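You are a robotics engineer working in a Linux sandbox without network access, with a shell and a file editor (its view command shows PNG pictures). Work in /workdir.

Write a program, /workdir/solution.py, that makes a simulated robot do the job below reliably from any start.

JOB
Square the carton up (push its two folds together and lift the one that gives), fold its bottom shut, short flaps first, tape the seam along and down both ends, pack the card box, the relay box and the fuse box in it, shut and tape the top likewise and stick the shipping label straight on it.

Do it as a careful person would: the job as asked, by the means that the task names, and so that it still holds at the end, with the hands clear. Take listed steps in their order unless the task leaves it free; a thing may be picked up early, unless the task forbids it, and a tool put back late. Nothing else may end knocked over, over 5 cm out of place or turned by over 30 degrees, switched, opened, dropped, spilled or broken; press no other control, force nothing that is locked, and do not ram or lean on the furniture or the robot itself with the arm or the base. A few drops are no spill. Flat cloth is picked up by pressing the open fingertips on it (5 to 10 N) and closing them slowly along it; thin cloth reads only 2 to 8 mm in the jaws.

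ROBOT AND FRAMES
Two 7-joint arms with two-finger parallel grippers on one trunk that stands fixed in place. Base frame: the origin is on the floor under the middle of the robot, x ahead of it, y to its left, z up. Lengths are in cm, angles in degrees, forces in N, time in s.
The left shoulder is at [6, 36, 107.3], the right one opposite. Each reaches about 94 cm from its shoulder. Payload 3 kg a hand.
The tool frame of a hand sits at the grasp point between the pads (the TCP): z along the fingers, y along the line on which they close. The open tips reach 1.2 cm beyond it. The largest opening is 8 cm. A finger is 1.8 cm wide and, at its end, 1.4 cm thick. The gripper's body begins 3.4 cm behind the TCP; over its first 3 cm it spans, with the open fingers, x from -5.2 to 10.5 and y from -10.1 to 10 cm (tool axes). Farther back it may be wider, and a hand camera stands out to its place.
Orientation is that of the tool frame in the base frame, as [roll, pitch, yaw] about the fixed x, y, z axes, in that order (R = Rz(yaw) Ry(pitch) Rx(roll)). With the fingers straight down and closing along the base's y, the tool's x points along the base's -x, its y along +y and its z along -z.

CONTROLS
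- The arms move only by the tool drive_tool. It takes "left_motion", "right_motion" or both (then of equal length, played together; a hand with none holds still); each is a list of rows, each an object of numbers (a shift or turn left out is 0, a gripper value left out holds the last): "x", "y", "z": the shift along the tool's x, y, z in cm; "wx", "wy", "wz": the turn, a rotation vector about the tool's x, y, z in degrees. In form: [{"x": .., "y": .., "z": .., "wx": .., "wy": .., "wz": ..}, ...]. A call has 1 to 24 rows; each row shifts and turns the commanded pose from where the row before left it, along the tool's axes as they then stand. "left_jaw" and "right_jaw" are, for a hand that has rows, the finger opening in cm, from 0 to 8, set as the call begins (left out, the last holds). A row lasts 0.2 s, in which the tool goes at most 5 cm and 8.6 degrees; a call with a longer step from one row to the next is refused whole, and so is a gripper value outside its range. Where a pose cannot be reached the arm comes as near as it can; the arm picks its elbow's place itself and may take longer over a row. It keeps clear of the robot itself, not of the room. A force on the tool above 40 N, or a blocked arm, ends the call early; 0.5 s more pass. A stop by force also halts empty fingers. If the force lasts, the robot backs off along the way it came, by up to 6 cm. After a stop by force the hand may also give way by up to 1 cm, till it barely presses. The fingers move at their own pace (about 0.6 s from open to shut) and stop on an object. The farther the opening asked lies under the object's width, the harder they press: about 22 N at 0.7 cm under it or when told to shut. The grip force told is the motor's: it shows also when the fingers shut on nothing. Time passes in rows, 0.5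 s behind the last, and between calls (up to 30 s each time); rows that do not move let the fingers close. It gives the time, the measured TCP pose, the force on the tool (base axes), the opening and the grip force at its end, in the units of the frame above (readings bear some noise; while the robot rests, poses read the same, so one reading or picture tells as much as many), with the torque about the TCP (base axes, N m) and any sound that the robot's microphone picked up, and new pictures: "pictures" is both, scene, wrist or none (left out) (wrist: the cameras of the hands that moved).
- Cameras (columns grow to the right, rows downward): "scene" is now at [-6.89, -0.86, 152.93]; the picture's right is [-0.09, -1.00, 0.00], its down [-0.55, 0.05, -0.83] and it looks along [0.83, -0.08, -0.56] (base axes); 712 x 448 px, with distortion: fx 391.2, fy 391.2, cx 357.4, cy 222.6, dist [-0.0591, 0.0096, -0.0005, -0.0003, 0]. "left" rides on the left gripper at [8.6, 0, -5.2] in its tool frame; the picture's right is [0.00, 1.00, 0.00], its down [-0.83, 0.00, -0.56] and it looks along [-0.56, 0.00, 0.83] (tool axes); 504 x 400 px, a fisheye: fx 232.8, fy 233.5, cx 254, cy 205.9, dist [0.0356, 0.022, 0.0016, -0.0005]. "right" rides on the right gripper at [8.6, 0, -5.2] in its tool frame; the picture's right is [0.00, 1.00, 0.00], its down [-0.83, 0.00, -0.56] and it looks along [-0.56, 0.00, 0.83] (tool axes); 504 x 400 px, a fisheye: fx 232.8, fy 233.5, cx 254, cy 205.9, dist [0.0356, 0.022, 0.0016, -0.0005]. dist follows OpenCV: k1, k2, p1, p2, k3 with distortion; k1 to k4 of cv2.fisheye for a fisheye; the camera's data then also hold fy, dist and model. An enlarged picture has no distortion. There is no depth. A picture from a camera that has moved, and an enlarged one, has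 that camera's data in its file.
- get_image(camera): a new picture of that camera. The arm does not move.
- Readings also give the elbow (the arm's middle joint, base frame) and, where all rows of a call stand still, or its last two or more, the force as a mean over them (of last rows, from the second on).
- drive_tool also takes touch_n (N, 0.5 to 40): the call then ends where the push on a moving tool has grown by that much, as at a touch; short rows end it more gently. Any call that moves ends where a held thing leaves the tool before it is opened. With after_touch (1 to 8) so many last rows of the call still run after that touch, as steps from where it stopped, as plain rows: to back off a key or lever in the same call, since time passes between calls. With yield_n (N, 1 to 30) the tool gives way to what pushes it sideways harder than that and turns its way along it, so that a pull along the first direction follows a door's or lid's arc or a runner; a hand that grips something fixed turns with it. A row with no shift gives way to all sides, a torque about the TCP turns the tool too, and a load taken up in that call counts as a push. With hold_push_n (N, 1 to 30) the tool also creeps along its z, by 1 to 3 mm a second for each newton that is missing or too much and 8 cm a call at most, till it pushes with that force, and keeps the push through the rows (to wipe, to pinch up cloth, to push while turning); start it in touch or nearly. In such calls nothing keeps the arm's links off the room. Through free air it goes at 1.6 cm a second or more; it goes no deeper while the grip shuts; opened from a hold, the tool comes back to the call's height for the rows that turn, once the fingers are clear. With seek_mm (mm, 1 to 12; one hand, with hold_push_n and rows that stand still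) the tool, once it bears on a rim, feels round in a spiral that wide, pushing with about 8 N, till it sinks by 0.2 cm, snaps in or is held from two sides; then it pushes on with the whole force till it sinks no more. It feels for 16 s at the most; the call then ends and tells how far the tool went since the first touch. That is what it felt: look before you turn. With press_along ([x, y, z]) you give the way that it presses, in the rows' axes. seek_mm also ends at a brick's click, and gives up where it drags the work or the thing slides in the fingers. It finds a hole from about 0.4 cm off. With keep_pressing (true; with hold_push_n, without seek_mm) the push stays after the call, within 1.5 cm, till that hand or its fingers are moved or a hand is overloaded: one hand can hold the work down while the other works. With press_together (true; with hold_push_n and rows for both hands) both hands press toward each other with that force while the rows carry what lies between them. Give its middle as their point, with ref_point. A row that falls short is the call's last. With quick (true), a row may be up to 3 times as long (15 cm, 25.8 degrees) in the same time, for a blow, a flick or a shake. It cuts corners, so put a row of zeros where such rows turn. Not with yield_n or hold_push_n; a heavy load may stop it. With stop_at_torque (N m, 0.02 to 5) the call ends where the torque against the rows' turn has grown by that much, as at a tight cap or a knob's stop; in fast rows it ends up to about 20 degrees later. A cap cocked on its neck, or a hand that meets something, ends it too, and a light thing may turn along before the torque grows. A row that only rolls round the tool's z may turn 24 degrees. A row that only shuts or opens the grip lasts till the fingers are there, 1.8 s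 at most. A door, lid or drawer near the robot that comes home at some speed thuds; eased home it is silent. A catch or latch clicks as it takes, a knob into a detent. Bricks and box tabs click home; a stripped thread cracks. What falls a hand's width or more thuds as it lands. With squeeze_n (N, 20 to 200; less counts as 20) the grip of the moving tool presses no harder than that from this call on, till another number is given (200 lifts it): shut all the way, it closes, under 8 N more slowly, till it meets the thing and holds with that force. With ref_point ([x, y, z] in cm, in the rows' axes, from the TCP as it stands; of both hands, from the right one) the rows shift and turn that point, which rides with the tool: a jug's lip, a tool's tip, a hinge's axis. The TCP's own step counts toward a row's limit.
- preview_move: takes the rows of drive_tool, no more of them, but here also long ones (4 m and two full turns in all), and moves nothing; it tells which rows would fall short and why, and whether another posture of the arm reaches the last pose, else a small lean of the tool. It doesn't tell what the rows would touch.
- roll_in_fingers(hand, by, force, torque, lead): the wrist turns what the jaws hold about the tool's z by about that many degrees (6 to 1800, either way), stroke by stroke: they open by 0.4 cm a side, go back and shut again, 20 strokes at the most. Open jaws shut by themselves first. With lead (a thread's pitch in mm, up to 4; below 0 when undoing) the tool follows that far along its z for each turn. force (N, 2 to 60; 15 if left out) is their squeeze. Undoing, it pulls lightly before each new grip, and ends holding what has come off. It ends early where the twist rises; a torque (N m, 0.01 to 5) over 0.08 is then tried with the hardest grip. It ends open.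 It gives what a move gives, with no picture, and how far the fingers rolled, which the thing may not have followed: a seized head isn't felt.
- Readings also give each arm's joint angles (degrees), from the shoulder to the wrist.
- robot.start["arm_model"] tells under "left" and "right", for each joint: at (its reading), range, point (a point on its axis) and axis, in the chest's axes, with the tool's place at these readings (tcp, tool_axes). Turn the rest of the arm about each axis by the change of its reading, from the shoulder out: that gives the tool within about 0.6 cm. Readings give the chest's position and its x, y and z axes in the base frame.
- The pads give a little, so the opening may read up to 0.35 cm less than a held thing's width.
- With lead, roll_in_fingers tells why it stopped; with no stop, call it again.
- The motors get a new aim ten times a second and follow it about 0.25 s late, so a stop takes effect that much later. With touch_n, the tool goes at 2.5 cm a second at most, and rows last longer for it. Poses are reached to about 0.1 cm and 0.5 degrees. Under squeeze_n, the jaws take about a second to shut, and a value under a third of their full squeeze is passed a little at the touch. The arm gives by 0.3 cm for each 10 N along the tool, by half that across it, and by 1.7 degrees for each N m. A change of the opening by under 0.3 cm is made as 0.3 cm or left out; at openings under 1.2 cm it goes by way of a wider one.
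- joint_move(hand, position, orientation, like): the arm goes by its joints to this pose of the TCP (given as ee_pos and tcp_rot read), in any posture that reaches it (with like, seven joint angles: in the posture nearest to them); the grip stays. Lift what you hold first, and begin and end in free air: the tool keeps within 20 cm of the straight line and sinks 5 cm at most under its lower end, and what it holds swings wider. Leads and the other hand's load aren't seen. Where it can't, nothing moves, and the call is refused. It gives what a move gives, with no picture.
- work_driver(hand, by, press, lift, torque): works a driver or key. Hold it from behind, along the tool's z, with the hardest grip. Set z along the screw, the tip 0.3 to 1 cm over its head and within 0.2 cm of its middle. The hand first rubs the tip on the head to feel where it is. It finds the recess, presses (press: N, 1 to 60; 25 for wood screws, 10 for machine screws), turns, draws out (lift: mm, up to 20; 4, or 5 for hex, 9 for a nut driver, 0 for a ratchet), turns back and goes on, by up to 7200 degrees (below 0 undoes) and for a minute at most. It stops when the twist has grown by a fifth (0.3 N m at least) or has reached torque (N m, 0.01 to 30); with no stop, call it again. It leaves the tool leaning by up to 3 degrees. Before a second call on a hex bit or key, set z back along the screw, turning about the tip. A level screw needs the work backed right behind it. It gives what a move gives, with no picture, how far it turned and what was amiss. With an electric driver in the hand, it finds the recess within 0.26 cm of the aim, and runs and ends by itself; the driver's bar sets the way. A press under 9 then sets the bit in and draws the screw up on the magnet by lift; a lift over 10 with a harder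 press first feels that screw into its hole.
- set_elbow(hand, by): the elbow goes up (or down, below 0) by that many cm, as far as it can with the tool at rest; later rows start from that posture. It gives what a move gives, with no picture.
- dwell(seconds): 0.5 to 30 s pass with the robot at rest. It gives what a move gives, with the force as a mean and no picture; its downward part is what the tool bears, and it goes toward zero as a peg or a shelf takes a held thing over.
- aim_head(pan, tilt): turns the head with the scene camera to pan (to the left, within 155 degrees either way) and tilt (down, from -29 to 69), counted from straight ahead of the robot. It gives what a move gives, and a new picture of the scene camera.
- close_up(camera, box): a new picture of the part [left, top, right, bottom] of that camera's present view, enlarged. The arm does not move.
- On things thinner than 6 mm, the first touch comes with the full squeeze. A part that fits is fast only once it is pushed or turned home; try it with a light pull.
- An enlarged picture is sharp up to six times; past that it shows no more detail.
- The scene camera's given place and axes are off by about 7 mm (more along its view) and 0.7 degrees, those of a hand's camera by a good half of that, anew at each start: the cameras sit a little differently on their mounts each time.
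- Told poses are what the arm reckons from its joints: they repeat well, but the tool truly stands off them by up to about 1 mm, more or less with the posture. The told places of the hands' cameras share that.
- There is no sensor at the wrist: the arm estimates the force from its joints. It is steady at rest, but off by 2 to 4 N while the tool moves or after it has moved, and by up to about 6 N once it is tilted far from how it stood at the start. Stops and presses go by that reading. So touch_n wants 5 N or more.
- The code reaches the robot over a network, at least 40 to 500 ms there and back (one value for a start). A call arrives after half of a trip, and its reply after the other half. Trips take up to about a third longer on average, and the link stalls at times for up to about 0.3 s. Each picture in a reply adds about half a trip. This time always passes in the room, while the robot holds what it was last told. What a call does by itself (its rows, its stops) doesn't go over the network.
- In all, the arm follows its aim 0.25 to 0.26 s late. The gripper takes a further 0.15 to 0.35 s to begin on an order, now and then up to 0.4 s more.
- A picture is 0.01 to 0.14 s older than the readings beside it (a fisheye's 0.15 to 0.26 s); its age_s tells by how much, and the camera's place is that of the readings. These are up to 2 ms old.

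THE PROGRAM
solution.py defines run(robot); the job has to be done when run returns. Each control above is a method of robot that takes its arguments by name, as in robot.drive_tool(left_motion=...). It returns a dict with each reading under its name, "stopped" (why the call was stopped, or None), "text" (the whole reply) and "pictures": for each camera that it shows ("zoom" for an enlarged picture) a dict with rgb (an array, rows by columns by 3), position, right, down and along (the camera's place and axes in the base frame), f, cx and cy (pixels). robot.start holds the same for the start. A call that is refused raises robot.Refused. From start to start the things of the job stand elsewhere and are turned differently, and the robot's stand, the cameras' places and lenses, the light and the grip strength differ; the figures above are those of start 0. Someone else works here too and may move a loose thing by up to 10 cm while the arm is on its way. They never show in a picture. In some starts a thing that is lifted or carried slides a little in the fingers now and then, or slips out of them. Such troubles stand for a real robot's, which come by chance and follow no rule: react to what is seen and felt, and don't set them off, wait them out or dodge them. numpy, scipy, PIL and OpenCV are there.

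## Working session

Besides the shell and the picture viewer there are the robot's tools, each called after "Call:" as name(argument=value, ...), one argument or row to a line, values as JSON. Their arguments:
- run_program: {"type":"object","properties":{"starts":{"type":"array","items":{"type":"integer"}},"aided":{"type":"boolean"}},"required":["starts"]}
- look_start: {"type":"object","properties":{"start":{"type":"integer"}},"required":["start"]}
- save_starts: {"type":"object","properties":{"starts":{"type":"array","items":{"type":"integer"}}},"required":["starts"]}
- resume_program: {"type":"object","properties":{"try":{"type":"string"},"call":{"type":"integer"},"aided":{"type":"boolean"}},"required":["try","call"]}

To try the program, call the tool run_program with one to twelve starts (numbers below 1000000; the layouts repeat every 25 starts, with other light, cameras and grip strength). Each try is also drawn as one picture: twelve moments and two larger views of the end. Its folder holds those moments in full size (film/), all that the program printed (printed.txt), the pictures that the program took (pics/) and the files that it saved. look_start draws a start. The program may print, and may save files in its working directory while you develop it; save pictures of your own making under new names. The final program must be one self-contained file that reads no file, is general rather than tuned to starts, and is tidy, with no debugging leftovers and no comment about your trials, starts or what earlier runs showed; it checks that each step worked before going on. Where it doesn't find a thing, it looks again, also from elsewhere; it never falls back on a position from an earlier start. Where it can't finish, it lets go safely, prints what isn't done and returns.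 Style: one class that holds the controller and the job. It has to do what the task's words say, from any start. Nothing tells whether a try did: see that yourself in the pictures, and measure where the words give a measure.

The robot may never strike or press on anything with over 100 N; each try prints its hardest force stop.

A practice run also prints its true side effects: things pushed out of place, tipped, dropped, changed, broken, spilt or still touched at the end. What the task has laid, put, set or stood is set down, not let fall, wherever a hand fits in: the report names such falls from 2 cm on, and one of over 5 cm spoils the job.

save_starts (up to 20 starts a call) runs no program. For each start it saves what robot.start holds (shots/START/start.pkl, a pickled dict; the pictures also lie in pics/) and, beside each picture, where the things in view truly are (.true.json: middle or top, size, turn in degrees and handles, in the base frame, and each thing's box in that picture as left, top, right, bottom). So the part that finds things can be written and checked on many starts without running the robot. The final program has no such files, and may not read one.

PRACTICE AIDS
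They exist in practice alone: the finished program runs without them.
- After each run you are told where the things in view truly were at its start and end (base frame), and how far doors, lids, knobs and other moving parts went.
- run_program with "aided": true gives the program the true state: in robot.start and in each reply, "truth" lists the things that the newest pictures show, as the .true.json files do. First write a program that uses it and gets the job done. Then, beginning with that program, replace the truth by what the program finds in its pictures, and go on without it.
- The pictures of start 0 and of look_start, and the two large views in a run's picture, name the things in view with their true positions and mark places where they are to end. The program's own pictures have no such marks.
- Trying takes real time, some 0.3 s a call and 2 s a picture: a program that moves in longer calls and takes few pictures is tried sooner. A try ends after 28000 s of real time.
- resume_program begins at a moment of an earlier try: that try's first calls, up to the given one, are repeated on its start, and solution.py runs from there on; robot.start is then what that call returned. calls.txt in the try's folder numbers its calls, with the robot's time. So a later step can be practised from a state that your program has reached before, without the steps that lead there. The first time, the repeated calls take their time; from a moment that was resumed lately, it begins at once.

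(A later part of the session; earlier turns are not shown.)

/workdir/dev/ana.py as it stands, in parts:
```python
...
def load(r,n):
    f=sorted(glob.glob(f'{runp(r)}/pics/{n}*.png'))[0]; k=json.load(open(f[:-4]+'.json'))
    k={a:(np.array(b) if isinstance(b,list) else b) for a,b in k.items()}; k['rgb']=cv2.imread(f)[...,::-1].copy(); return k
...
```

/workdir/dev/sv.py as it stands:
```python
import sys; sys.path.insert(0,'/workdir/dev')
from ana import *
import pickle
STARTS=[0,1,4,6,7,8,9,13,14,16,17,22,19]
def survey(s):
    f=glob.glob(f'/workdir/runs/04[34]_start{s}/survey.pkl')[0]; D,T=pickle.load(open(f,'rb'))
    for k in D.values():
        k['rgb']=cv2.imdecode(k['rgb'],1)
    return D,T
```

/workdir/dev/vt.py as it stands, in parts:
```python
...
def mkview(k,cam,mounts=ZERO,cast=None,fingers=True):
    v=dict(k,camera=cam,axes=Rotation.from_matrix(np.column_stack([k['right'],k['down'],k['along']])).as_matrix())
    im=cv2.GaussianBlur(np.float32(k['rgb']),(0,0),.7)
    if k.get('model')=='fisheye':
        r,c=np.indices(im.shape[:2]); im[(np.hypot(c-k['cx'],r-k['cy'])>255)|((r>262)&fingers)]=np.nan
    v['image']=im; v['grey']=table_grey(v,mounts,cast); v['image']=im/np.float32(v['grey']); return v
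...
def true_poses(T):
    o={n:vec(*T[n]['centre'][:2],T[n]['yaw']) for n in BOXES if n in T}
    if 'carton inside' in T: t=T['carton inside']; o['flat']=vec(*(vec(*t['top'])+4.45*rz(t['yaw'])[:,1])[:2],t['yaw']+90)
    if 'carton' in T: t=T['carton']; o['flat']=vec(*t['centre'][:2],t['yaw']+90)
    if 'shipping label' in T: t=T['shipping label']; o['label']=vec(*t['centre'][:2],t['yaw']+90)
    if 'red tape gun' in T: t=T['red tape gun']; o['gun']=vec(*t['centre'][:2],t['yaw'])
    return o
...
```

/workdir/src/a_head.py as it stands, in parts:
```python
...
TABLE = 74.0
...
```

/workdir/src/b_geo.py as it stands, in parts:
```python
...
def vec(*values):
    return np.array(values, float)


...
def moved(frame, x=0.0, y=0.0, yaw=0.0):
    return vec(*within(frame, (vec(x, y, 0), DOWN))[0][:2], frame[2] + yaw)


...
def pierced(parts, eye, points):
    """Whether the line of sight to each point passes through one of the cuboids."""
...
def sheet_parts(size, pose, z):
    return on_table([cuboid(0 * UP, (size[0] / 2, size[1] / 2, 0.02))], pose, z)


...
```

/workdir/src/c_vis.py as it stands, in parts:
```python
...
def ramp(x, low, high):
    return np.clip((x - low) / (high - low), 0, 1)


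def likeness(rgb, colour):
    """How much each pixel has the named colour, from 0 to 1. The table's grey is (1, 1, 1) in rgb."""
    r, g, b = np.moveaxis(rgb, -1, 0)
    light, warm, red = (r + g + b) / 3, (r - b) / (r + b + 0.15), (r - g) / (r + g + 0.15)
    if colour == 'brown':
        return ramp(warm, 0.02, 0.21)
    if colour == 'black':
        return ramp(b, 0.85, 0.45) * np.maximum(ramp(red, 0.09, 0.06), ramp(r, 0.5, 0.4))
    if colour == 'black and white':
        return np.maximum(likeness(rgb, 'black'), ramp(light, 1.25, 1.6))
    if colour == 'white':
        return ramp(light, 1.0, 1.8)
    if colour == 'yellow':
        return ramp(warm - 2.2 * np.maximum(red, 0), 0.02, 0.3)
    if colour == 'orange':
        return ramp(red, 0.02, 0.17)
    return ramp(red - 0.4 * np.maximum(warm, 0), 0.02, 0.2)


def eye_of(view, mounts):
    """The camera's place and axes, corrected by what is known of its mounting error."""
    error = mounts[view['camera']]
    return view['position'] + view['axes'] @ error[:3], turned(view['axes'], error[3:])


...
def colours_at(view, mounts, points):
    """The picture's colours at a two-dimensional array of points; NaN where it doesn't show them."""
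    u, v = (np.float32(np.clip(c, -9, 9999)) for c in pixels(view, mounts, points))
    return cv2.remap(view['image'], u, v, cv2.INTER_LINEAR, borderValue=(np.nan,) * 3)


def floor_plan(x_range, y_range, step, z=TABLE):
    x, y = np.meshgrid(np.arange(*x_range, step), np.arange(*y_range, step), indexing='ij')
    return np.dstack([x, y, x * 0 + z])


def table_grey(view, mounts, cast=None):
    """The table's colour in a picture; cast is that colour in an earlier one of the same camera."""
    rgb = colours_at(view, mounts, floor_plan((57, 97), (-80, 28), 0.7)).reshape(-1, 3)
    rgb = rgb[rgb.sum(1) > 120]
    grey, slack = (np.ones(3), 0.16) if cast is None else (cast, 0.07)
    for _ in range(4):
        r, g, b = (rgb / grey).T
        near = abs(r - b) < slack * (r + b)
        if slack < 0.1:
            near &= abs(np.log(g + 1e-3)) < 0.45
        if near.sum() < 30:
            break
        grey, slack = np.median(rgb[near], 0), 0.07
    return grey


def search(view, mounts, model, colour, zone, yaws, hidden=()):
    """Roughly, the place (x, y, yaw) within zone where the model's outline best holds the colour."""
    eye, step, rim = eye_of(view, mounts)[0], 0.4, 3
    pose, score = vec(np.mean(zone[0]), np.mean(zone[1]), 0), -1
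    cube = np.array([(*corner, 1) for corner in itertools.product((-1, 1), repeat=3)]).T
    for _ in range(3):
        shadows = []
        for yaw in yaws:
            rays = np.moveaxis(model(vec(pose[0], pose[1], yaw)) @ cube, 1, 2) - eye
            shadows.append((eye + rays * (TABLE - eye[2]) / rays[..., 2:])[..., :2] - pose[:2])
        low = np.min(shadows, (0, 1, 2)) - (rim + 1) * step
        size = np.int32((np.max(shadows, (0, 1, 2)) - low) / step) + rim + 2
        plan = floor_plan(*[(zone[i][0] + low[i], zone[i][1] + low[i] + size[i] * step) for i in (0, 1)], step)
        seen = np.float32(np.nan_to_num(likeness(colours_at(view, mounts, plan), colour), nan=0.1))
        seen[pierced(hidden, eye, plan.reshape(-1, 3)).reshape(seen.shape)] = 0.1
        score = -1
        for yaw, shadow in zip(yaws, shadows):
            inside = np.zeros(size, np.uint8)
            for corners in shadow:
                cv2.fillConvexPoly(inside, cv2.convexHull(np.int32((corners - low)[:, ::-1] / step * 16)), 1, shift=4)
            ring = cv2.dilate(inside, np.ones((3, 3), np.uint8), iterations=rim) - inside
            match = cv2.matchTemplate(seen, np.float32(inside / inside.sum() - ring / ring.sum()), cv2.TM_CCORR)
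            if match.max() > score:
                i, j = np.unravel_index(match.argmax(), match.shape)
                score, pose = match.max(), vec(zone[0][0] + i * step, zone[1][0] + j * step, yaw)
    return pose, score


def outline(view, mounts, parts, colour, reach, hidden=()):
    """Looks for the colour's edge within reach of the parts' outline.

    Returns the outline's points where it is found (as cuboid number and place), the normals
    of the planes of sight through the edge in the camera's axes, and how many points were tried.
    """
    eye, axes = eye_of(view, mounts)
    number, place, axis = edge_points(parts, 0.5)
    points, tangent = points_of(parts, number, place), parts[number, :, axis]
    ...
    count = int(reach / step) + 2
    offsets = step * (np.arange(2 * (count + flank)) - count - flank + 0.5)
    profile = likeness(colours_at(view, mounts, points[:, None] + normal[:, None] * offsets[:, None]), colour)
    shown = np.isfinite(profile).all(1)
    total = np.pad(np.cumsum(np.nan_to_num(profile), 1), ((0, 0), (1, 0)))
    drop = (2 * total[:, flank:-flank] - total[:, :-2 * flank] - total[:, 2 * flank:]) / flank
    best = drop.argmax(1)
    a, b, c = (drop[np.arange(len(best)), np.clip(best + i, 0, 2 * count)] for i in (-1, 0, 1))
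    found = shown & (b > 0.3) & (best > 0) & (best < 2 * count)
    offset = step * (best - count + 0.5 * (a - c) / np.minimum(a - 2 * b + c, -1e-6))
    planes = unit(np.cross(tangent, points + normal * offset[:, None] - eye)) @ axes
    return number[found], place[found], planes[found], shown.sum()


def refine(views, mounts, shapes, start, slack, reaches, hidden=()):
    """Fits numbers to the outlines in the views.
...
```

View /workdir/pics/s.png

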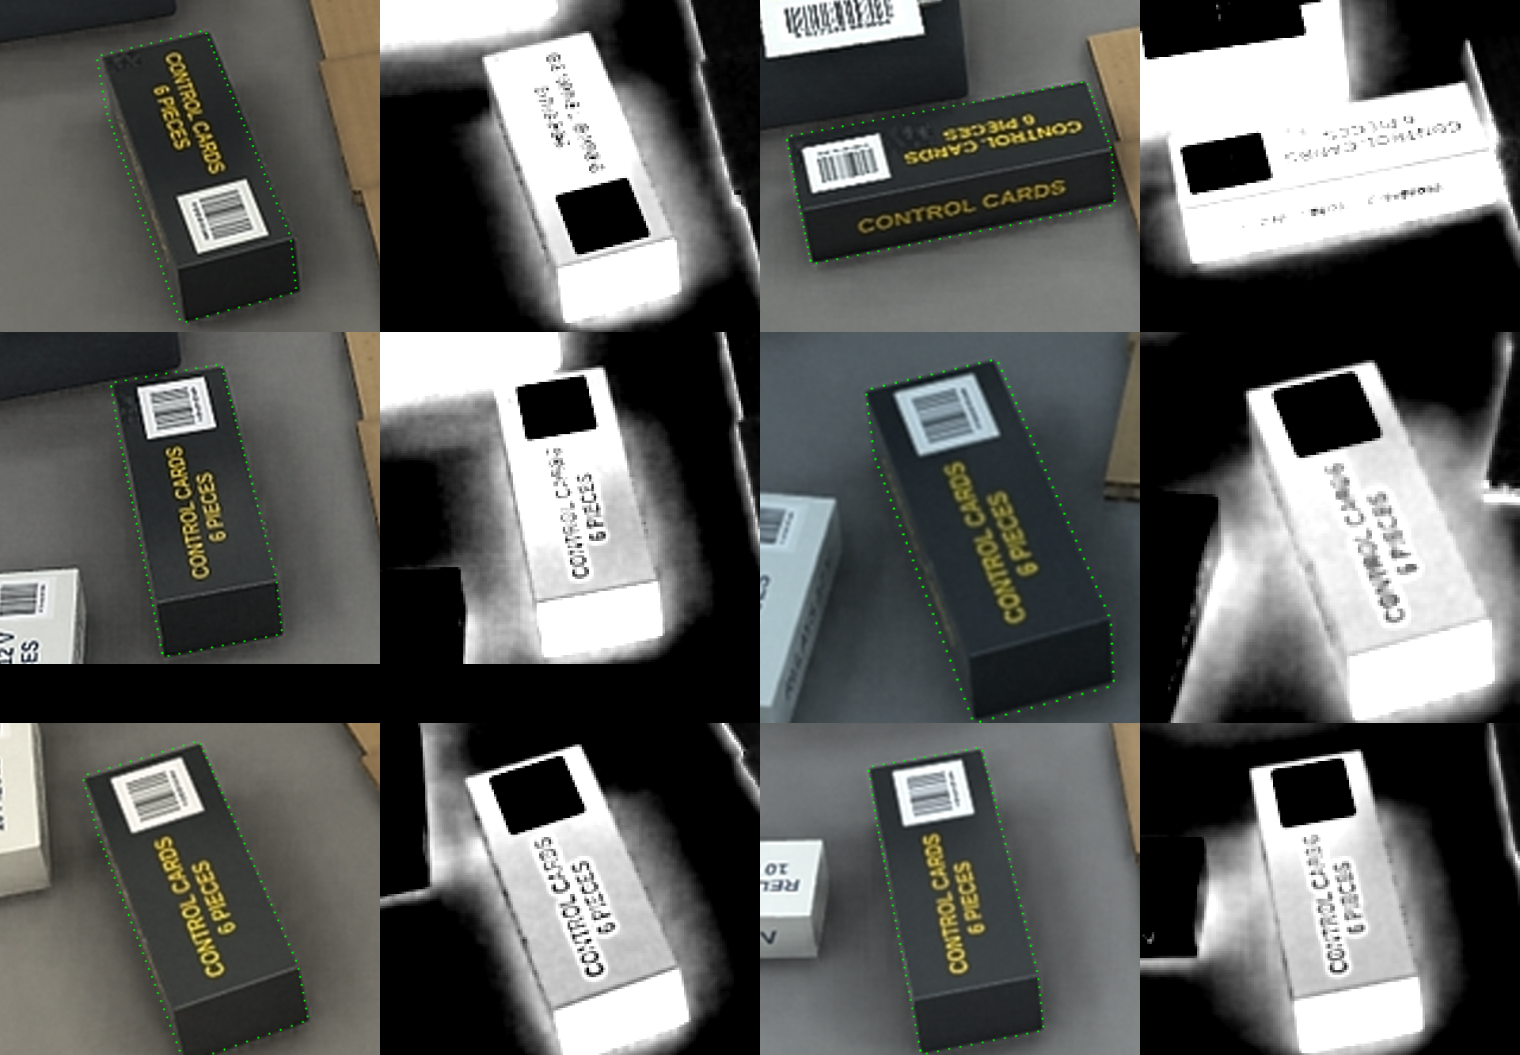

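```bash
cd /workdir; python3 - <<'E'
p='/workdir/src/c_vis.py'; s=open(p).read()
s=s.replace("""        return ramp(b, 0.85, 0.45) * np.maximum(ramp(red, 0.09, 0.06), ramp(r, 0.5, 0.4))
    if colour == 'black and white':
        return np.maximum(likeness(rgb, 'black'), ramp(light, 1.25, 1.6))
""","""        return ramp(np.log(b + 0.01), 0, -1.0) * np.maximum(ramp(red, 0.09, 0.06), ramp(r, 0.5, 0.4))
""")
i=s.index('def search('); j=s.index('def outline(')
s=s[:i]+'''def search(view, mounts, shapes, zone, yaws, hidden=()):
    """Roughly, the pose (x, y, yaw) within zone at which the outlines of shapes(pose) best hold their colours."""
    eye, step, rim = eye_of(view, mounts)[0], 0.4, 3
    pose, score = vec(np.mean(zone[0]), np.mean(zone[1]), 0), -1
    cube = np.array([(*corner, 1) for corner in itertools.product((-1, 1), repeat=3)]).T
    for _ in range(3):
        matches = 0
        for i, (_, colour) in enumerate(shapes(pose)):
            rays = np.array([np.moveaxis(shapes(vec(*pose[:2], yaw))[i][0] @ cube, 1, 2) for yaw in yaws]) - eye
            shadows = (eye + rays * (TABLE - eye[2]) / rays[..., 2:])[..., :2] - pose[:2]
            low = shadows.min((0, 1, 2)) - (rim + 1) * step
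            size = np.int32((shadows.max((0, 1, 2)) - low) / step) + rim + 2
            plan = floor_plan(np.array(zone)[:, 0] + low, np.int32(np.ptp(zone, axis=1) / step) + size, step)
            seen = np.float32(np.nan_to_num(likeness(colours_at(view, mounts, plan), colour), nan=0.1))
            seen[pierced(hidden, eye, plan.reshape(-1, 3)).reshape(seen.shape)] = 0.1
            patterns = []
            for shadow in np.int32((shadows - low)[..., ::-1] / step * 16):
                inside = np.zeros(size, np.uint8)
                for corners in shadow:
                    cv2.fillConvexPoly(inside, cv2.convexHull(corners), 1, shift=4)
                ring = cv2.dilate(inside, np.ones((3, 3), np.uint8), iterations=rim) - inside
                patterns.append(np.float32(inside / inside.sum() - ring / ring.sum()))
            matches = matches + np.array([cv2.matchTemplate(seen, p, cv2.TM_CCORR) for p in patterns])
        turn, row, column = np.unravel_index(matches.argmax(), matches.shape)
        pose, score = vec(zone[0][0] + row * step, zone[1][0] + column * step, yaws[turn]), matches.max() / (i + 1)
    return pose, score


'''+s[j:]
i=s.index('def floor_plan('); j=s.index('def table_grey(')
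s=s[:i]+'''def floor_plan(corner, counts, step):
    x, y = np.indices(counts) * step
    return np.dstack([corner[0] + x, corner[1] + y, x * 0 + TABLE])


'''+s[j:]
s=s.replace("floor_plan((57, 97), (-80, 28), 0.7)","floor_plan((57, -80), (57, 154), 0.7)")
s=s.replace("(b > 0.3)","(b > 0.2)")
open(p,'w').write(s)
E
cd dev; cat > t4.py <<'E'
from vt import *
cal=pickle.load(open('/workdir/dev/cal.pkl','rb')); ims=[]
for s in sv.STARTS:
    D,T=sv.survey(s); tp=true_poses(T); m,p,P=cal[s]
    head=mkview(D['head'],'scene',m); v=mkview(D['zl'],'scene',m,cast=head['grey'])
    c=tp['card box']; o=[]
    for e in (1,-1):
        x,sh=refine([v],m,lambda x:[(sheet_parts(x[2:4],moved(c,x[0],x[1]),77.6),'white')],[e*5,0,3.6,3.6],[1]*4,(1,.5,.3)); o+=[x,round(sh,2)]
    print(s,c,*o)
E
python3 t4.py
```

```text
0 [64.8 27.5 29. ] [ 4.97 -0.23  3.7   3.23] 1.0 [-5.   0.   3.6  3.6] 0.0
1 [  71.    -4.4 -173. ] [5.14 0.19 3.68 3.21] 1.0 [-5.   0.   3.6  3.6] 0.0
4 [68.2 -1.7 -2. ] [ 5.03 -0.11  3.65  3.2 ] 1.0 [-5.   0.   3.6  3.6] 0.0
6 [70.3 -0.7  2. ] [4.99 0.02 3.66 3.18] 1.0 [-5.   0.   3.6  3.6] 0.0
7 [65.2  4.4 12. ] [ 4.89 -0.03  3.69  3.22] 1.0 [-5.   0.   3.6  3.6] 0.0
8 [  66.6    8.6 -179. ] [5.13 0.14 3.71 3.23] 1.0 [-5.   0.   3.6  3.6] 0.0
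9 [77.2 -8.1 92. ] [4.99 0.02 3.68 3.16] 1.0 [-5.   0.   3.6  3.6] 0.0
13 [66.4 -5.6  1. ] [ 4.98 -0.02  3.68  3.21] 1.0 [-5.   0.   3.6  3.6] 0.0
14 [  64.1   -0.5 -177. ] [5.02 0.09 3.7  3.23] 1.0 [-5.   0.   3.6  3.6] 0.0
16 [ 69.3   1.6 -50. ] [5.07 0.08 3.69 3.21] 0.87 [-5.   0.   3.6  3.6] 0.0
17 [71.6 -7.2  0. ] [ 4.9  -0.1   3.65  3.19] 1.0 [-5.   0.   3.6  3.6] 0.0
22 [75.5  4.4 74. ] [ 4.92 -0.18  3.71  3.19] 0.87 [-5.   0.   3.6  3.6] 0.0
19 [ 65.1 -10.3   6. ] [5.07 0.05 3.69 3.22] 1.0 [-5.   0.   3.6  3.6] 0.0
```

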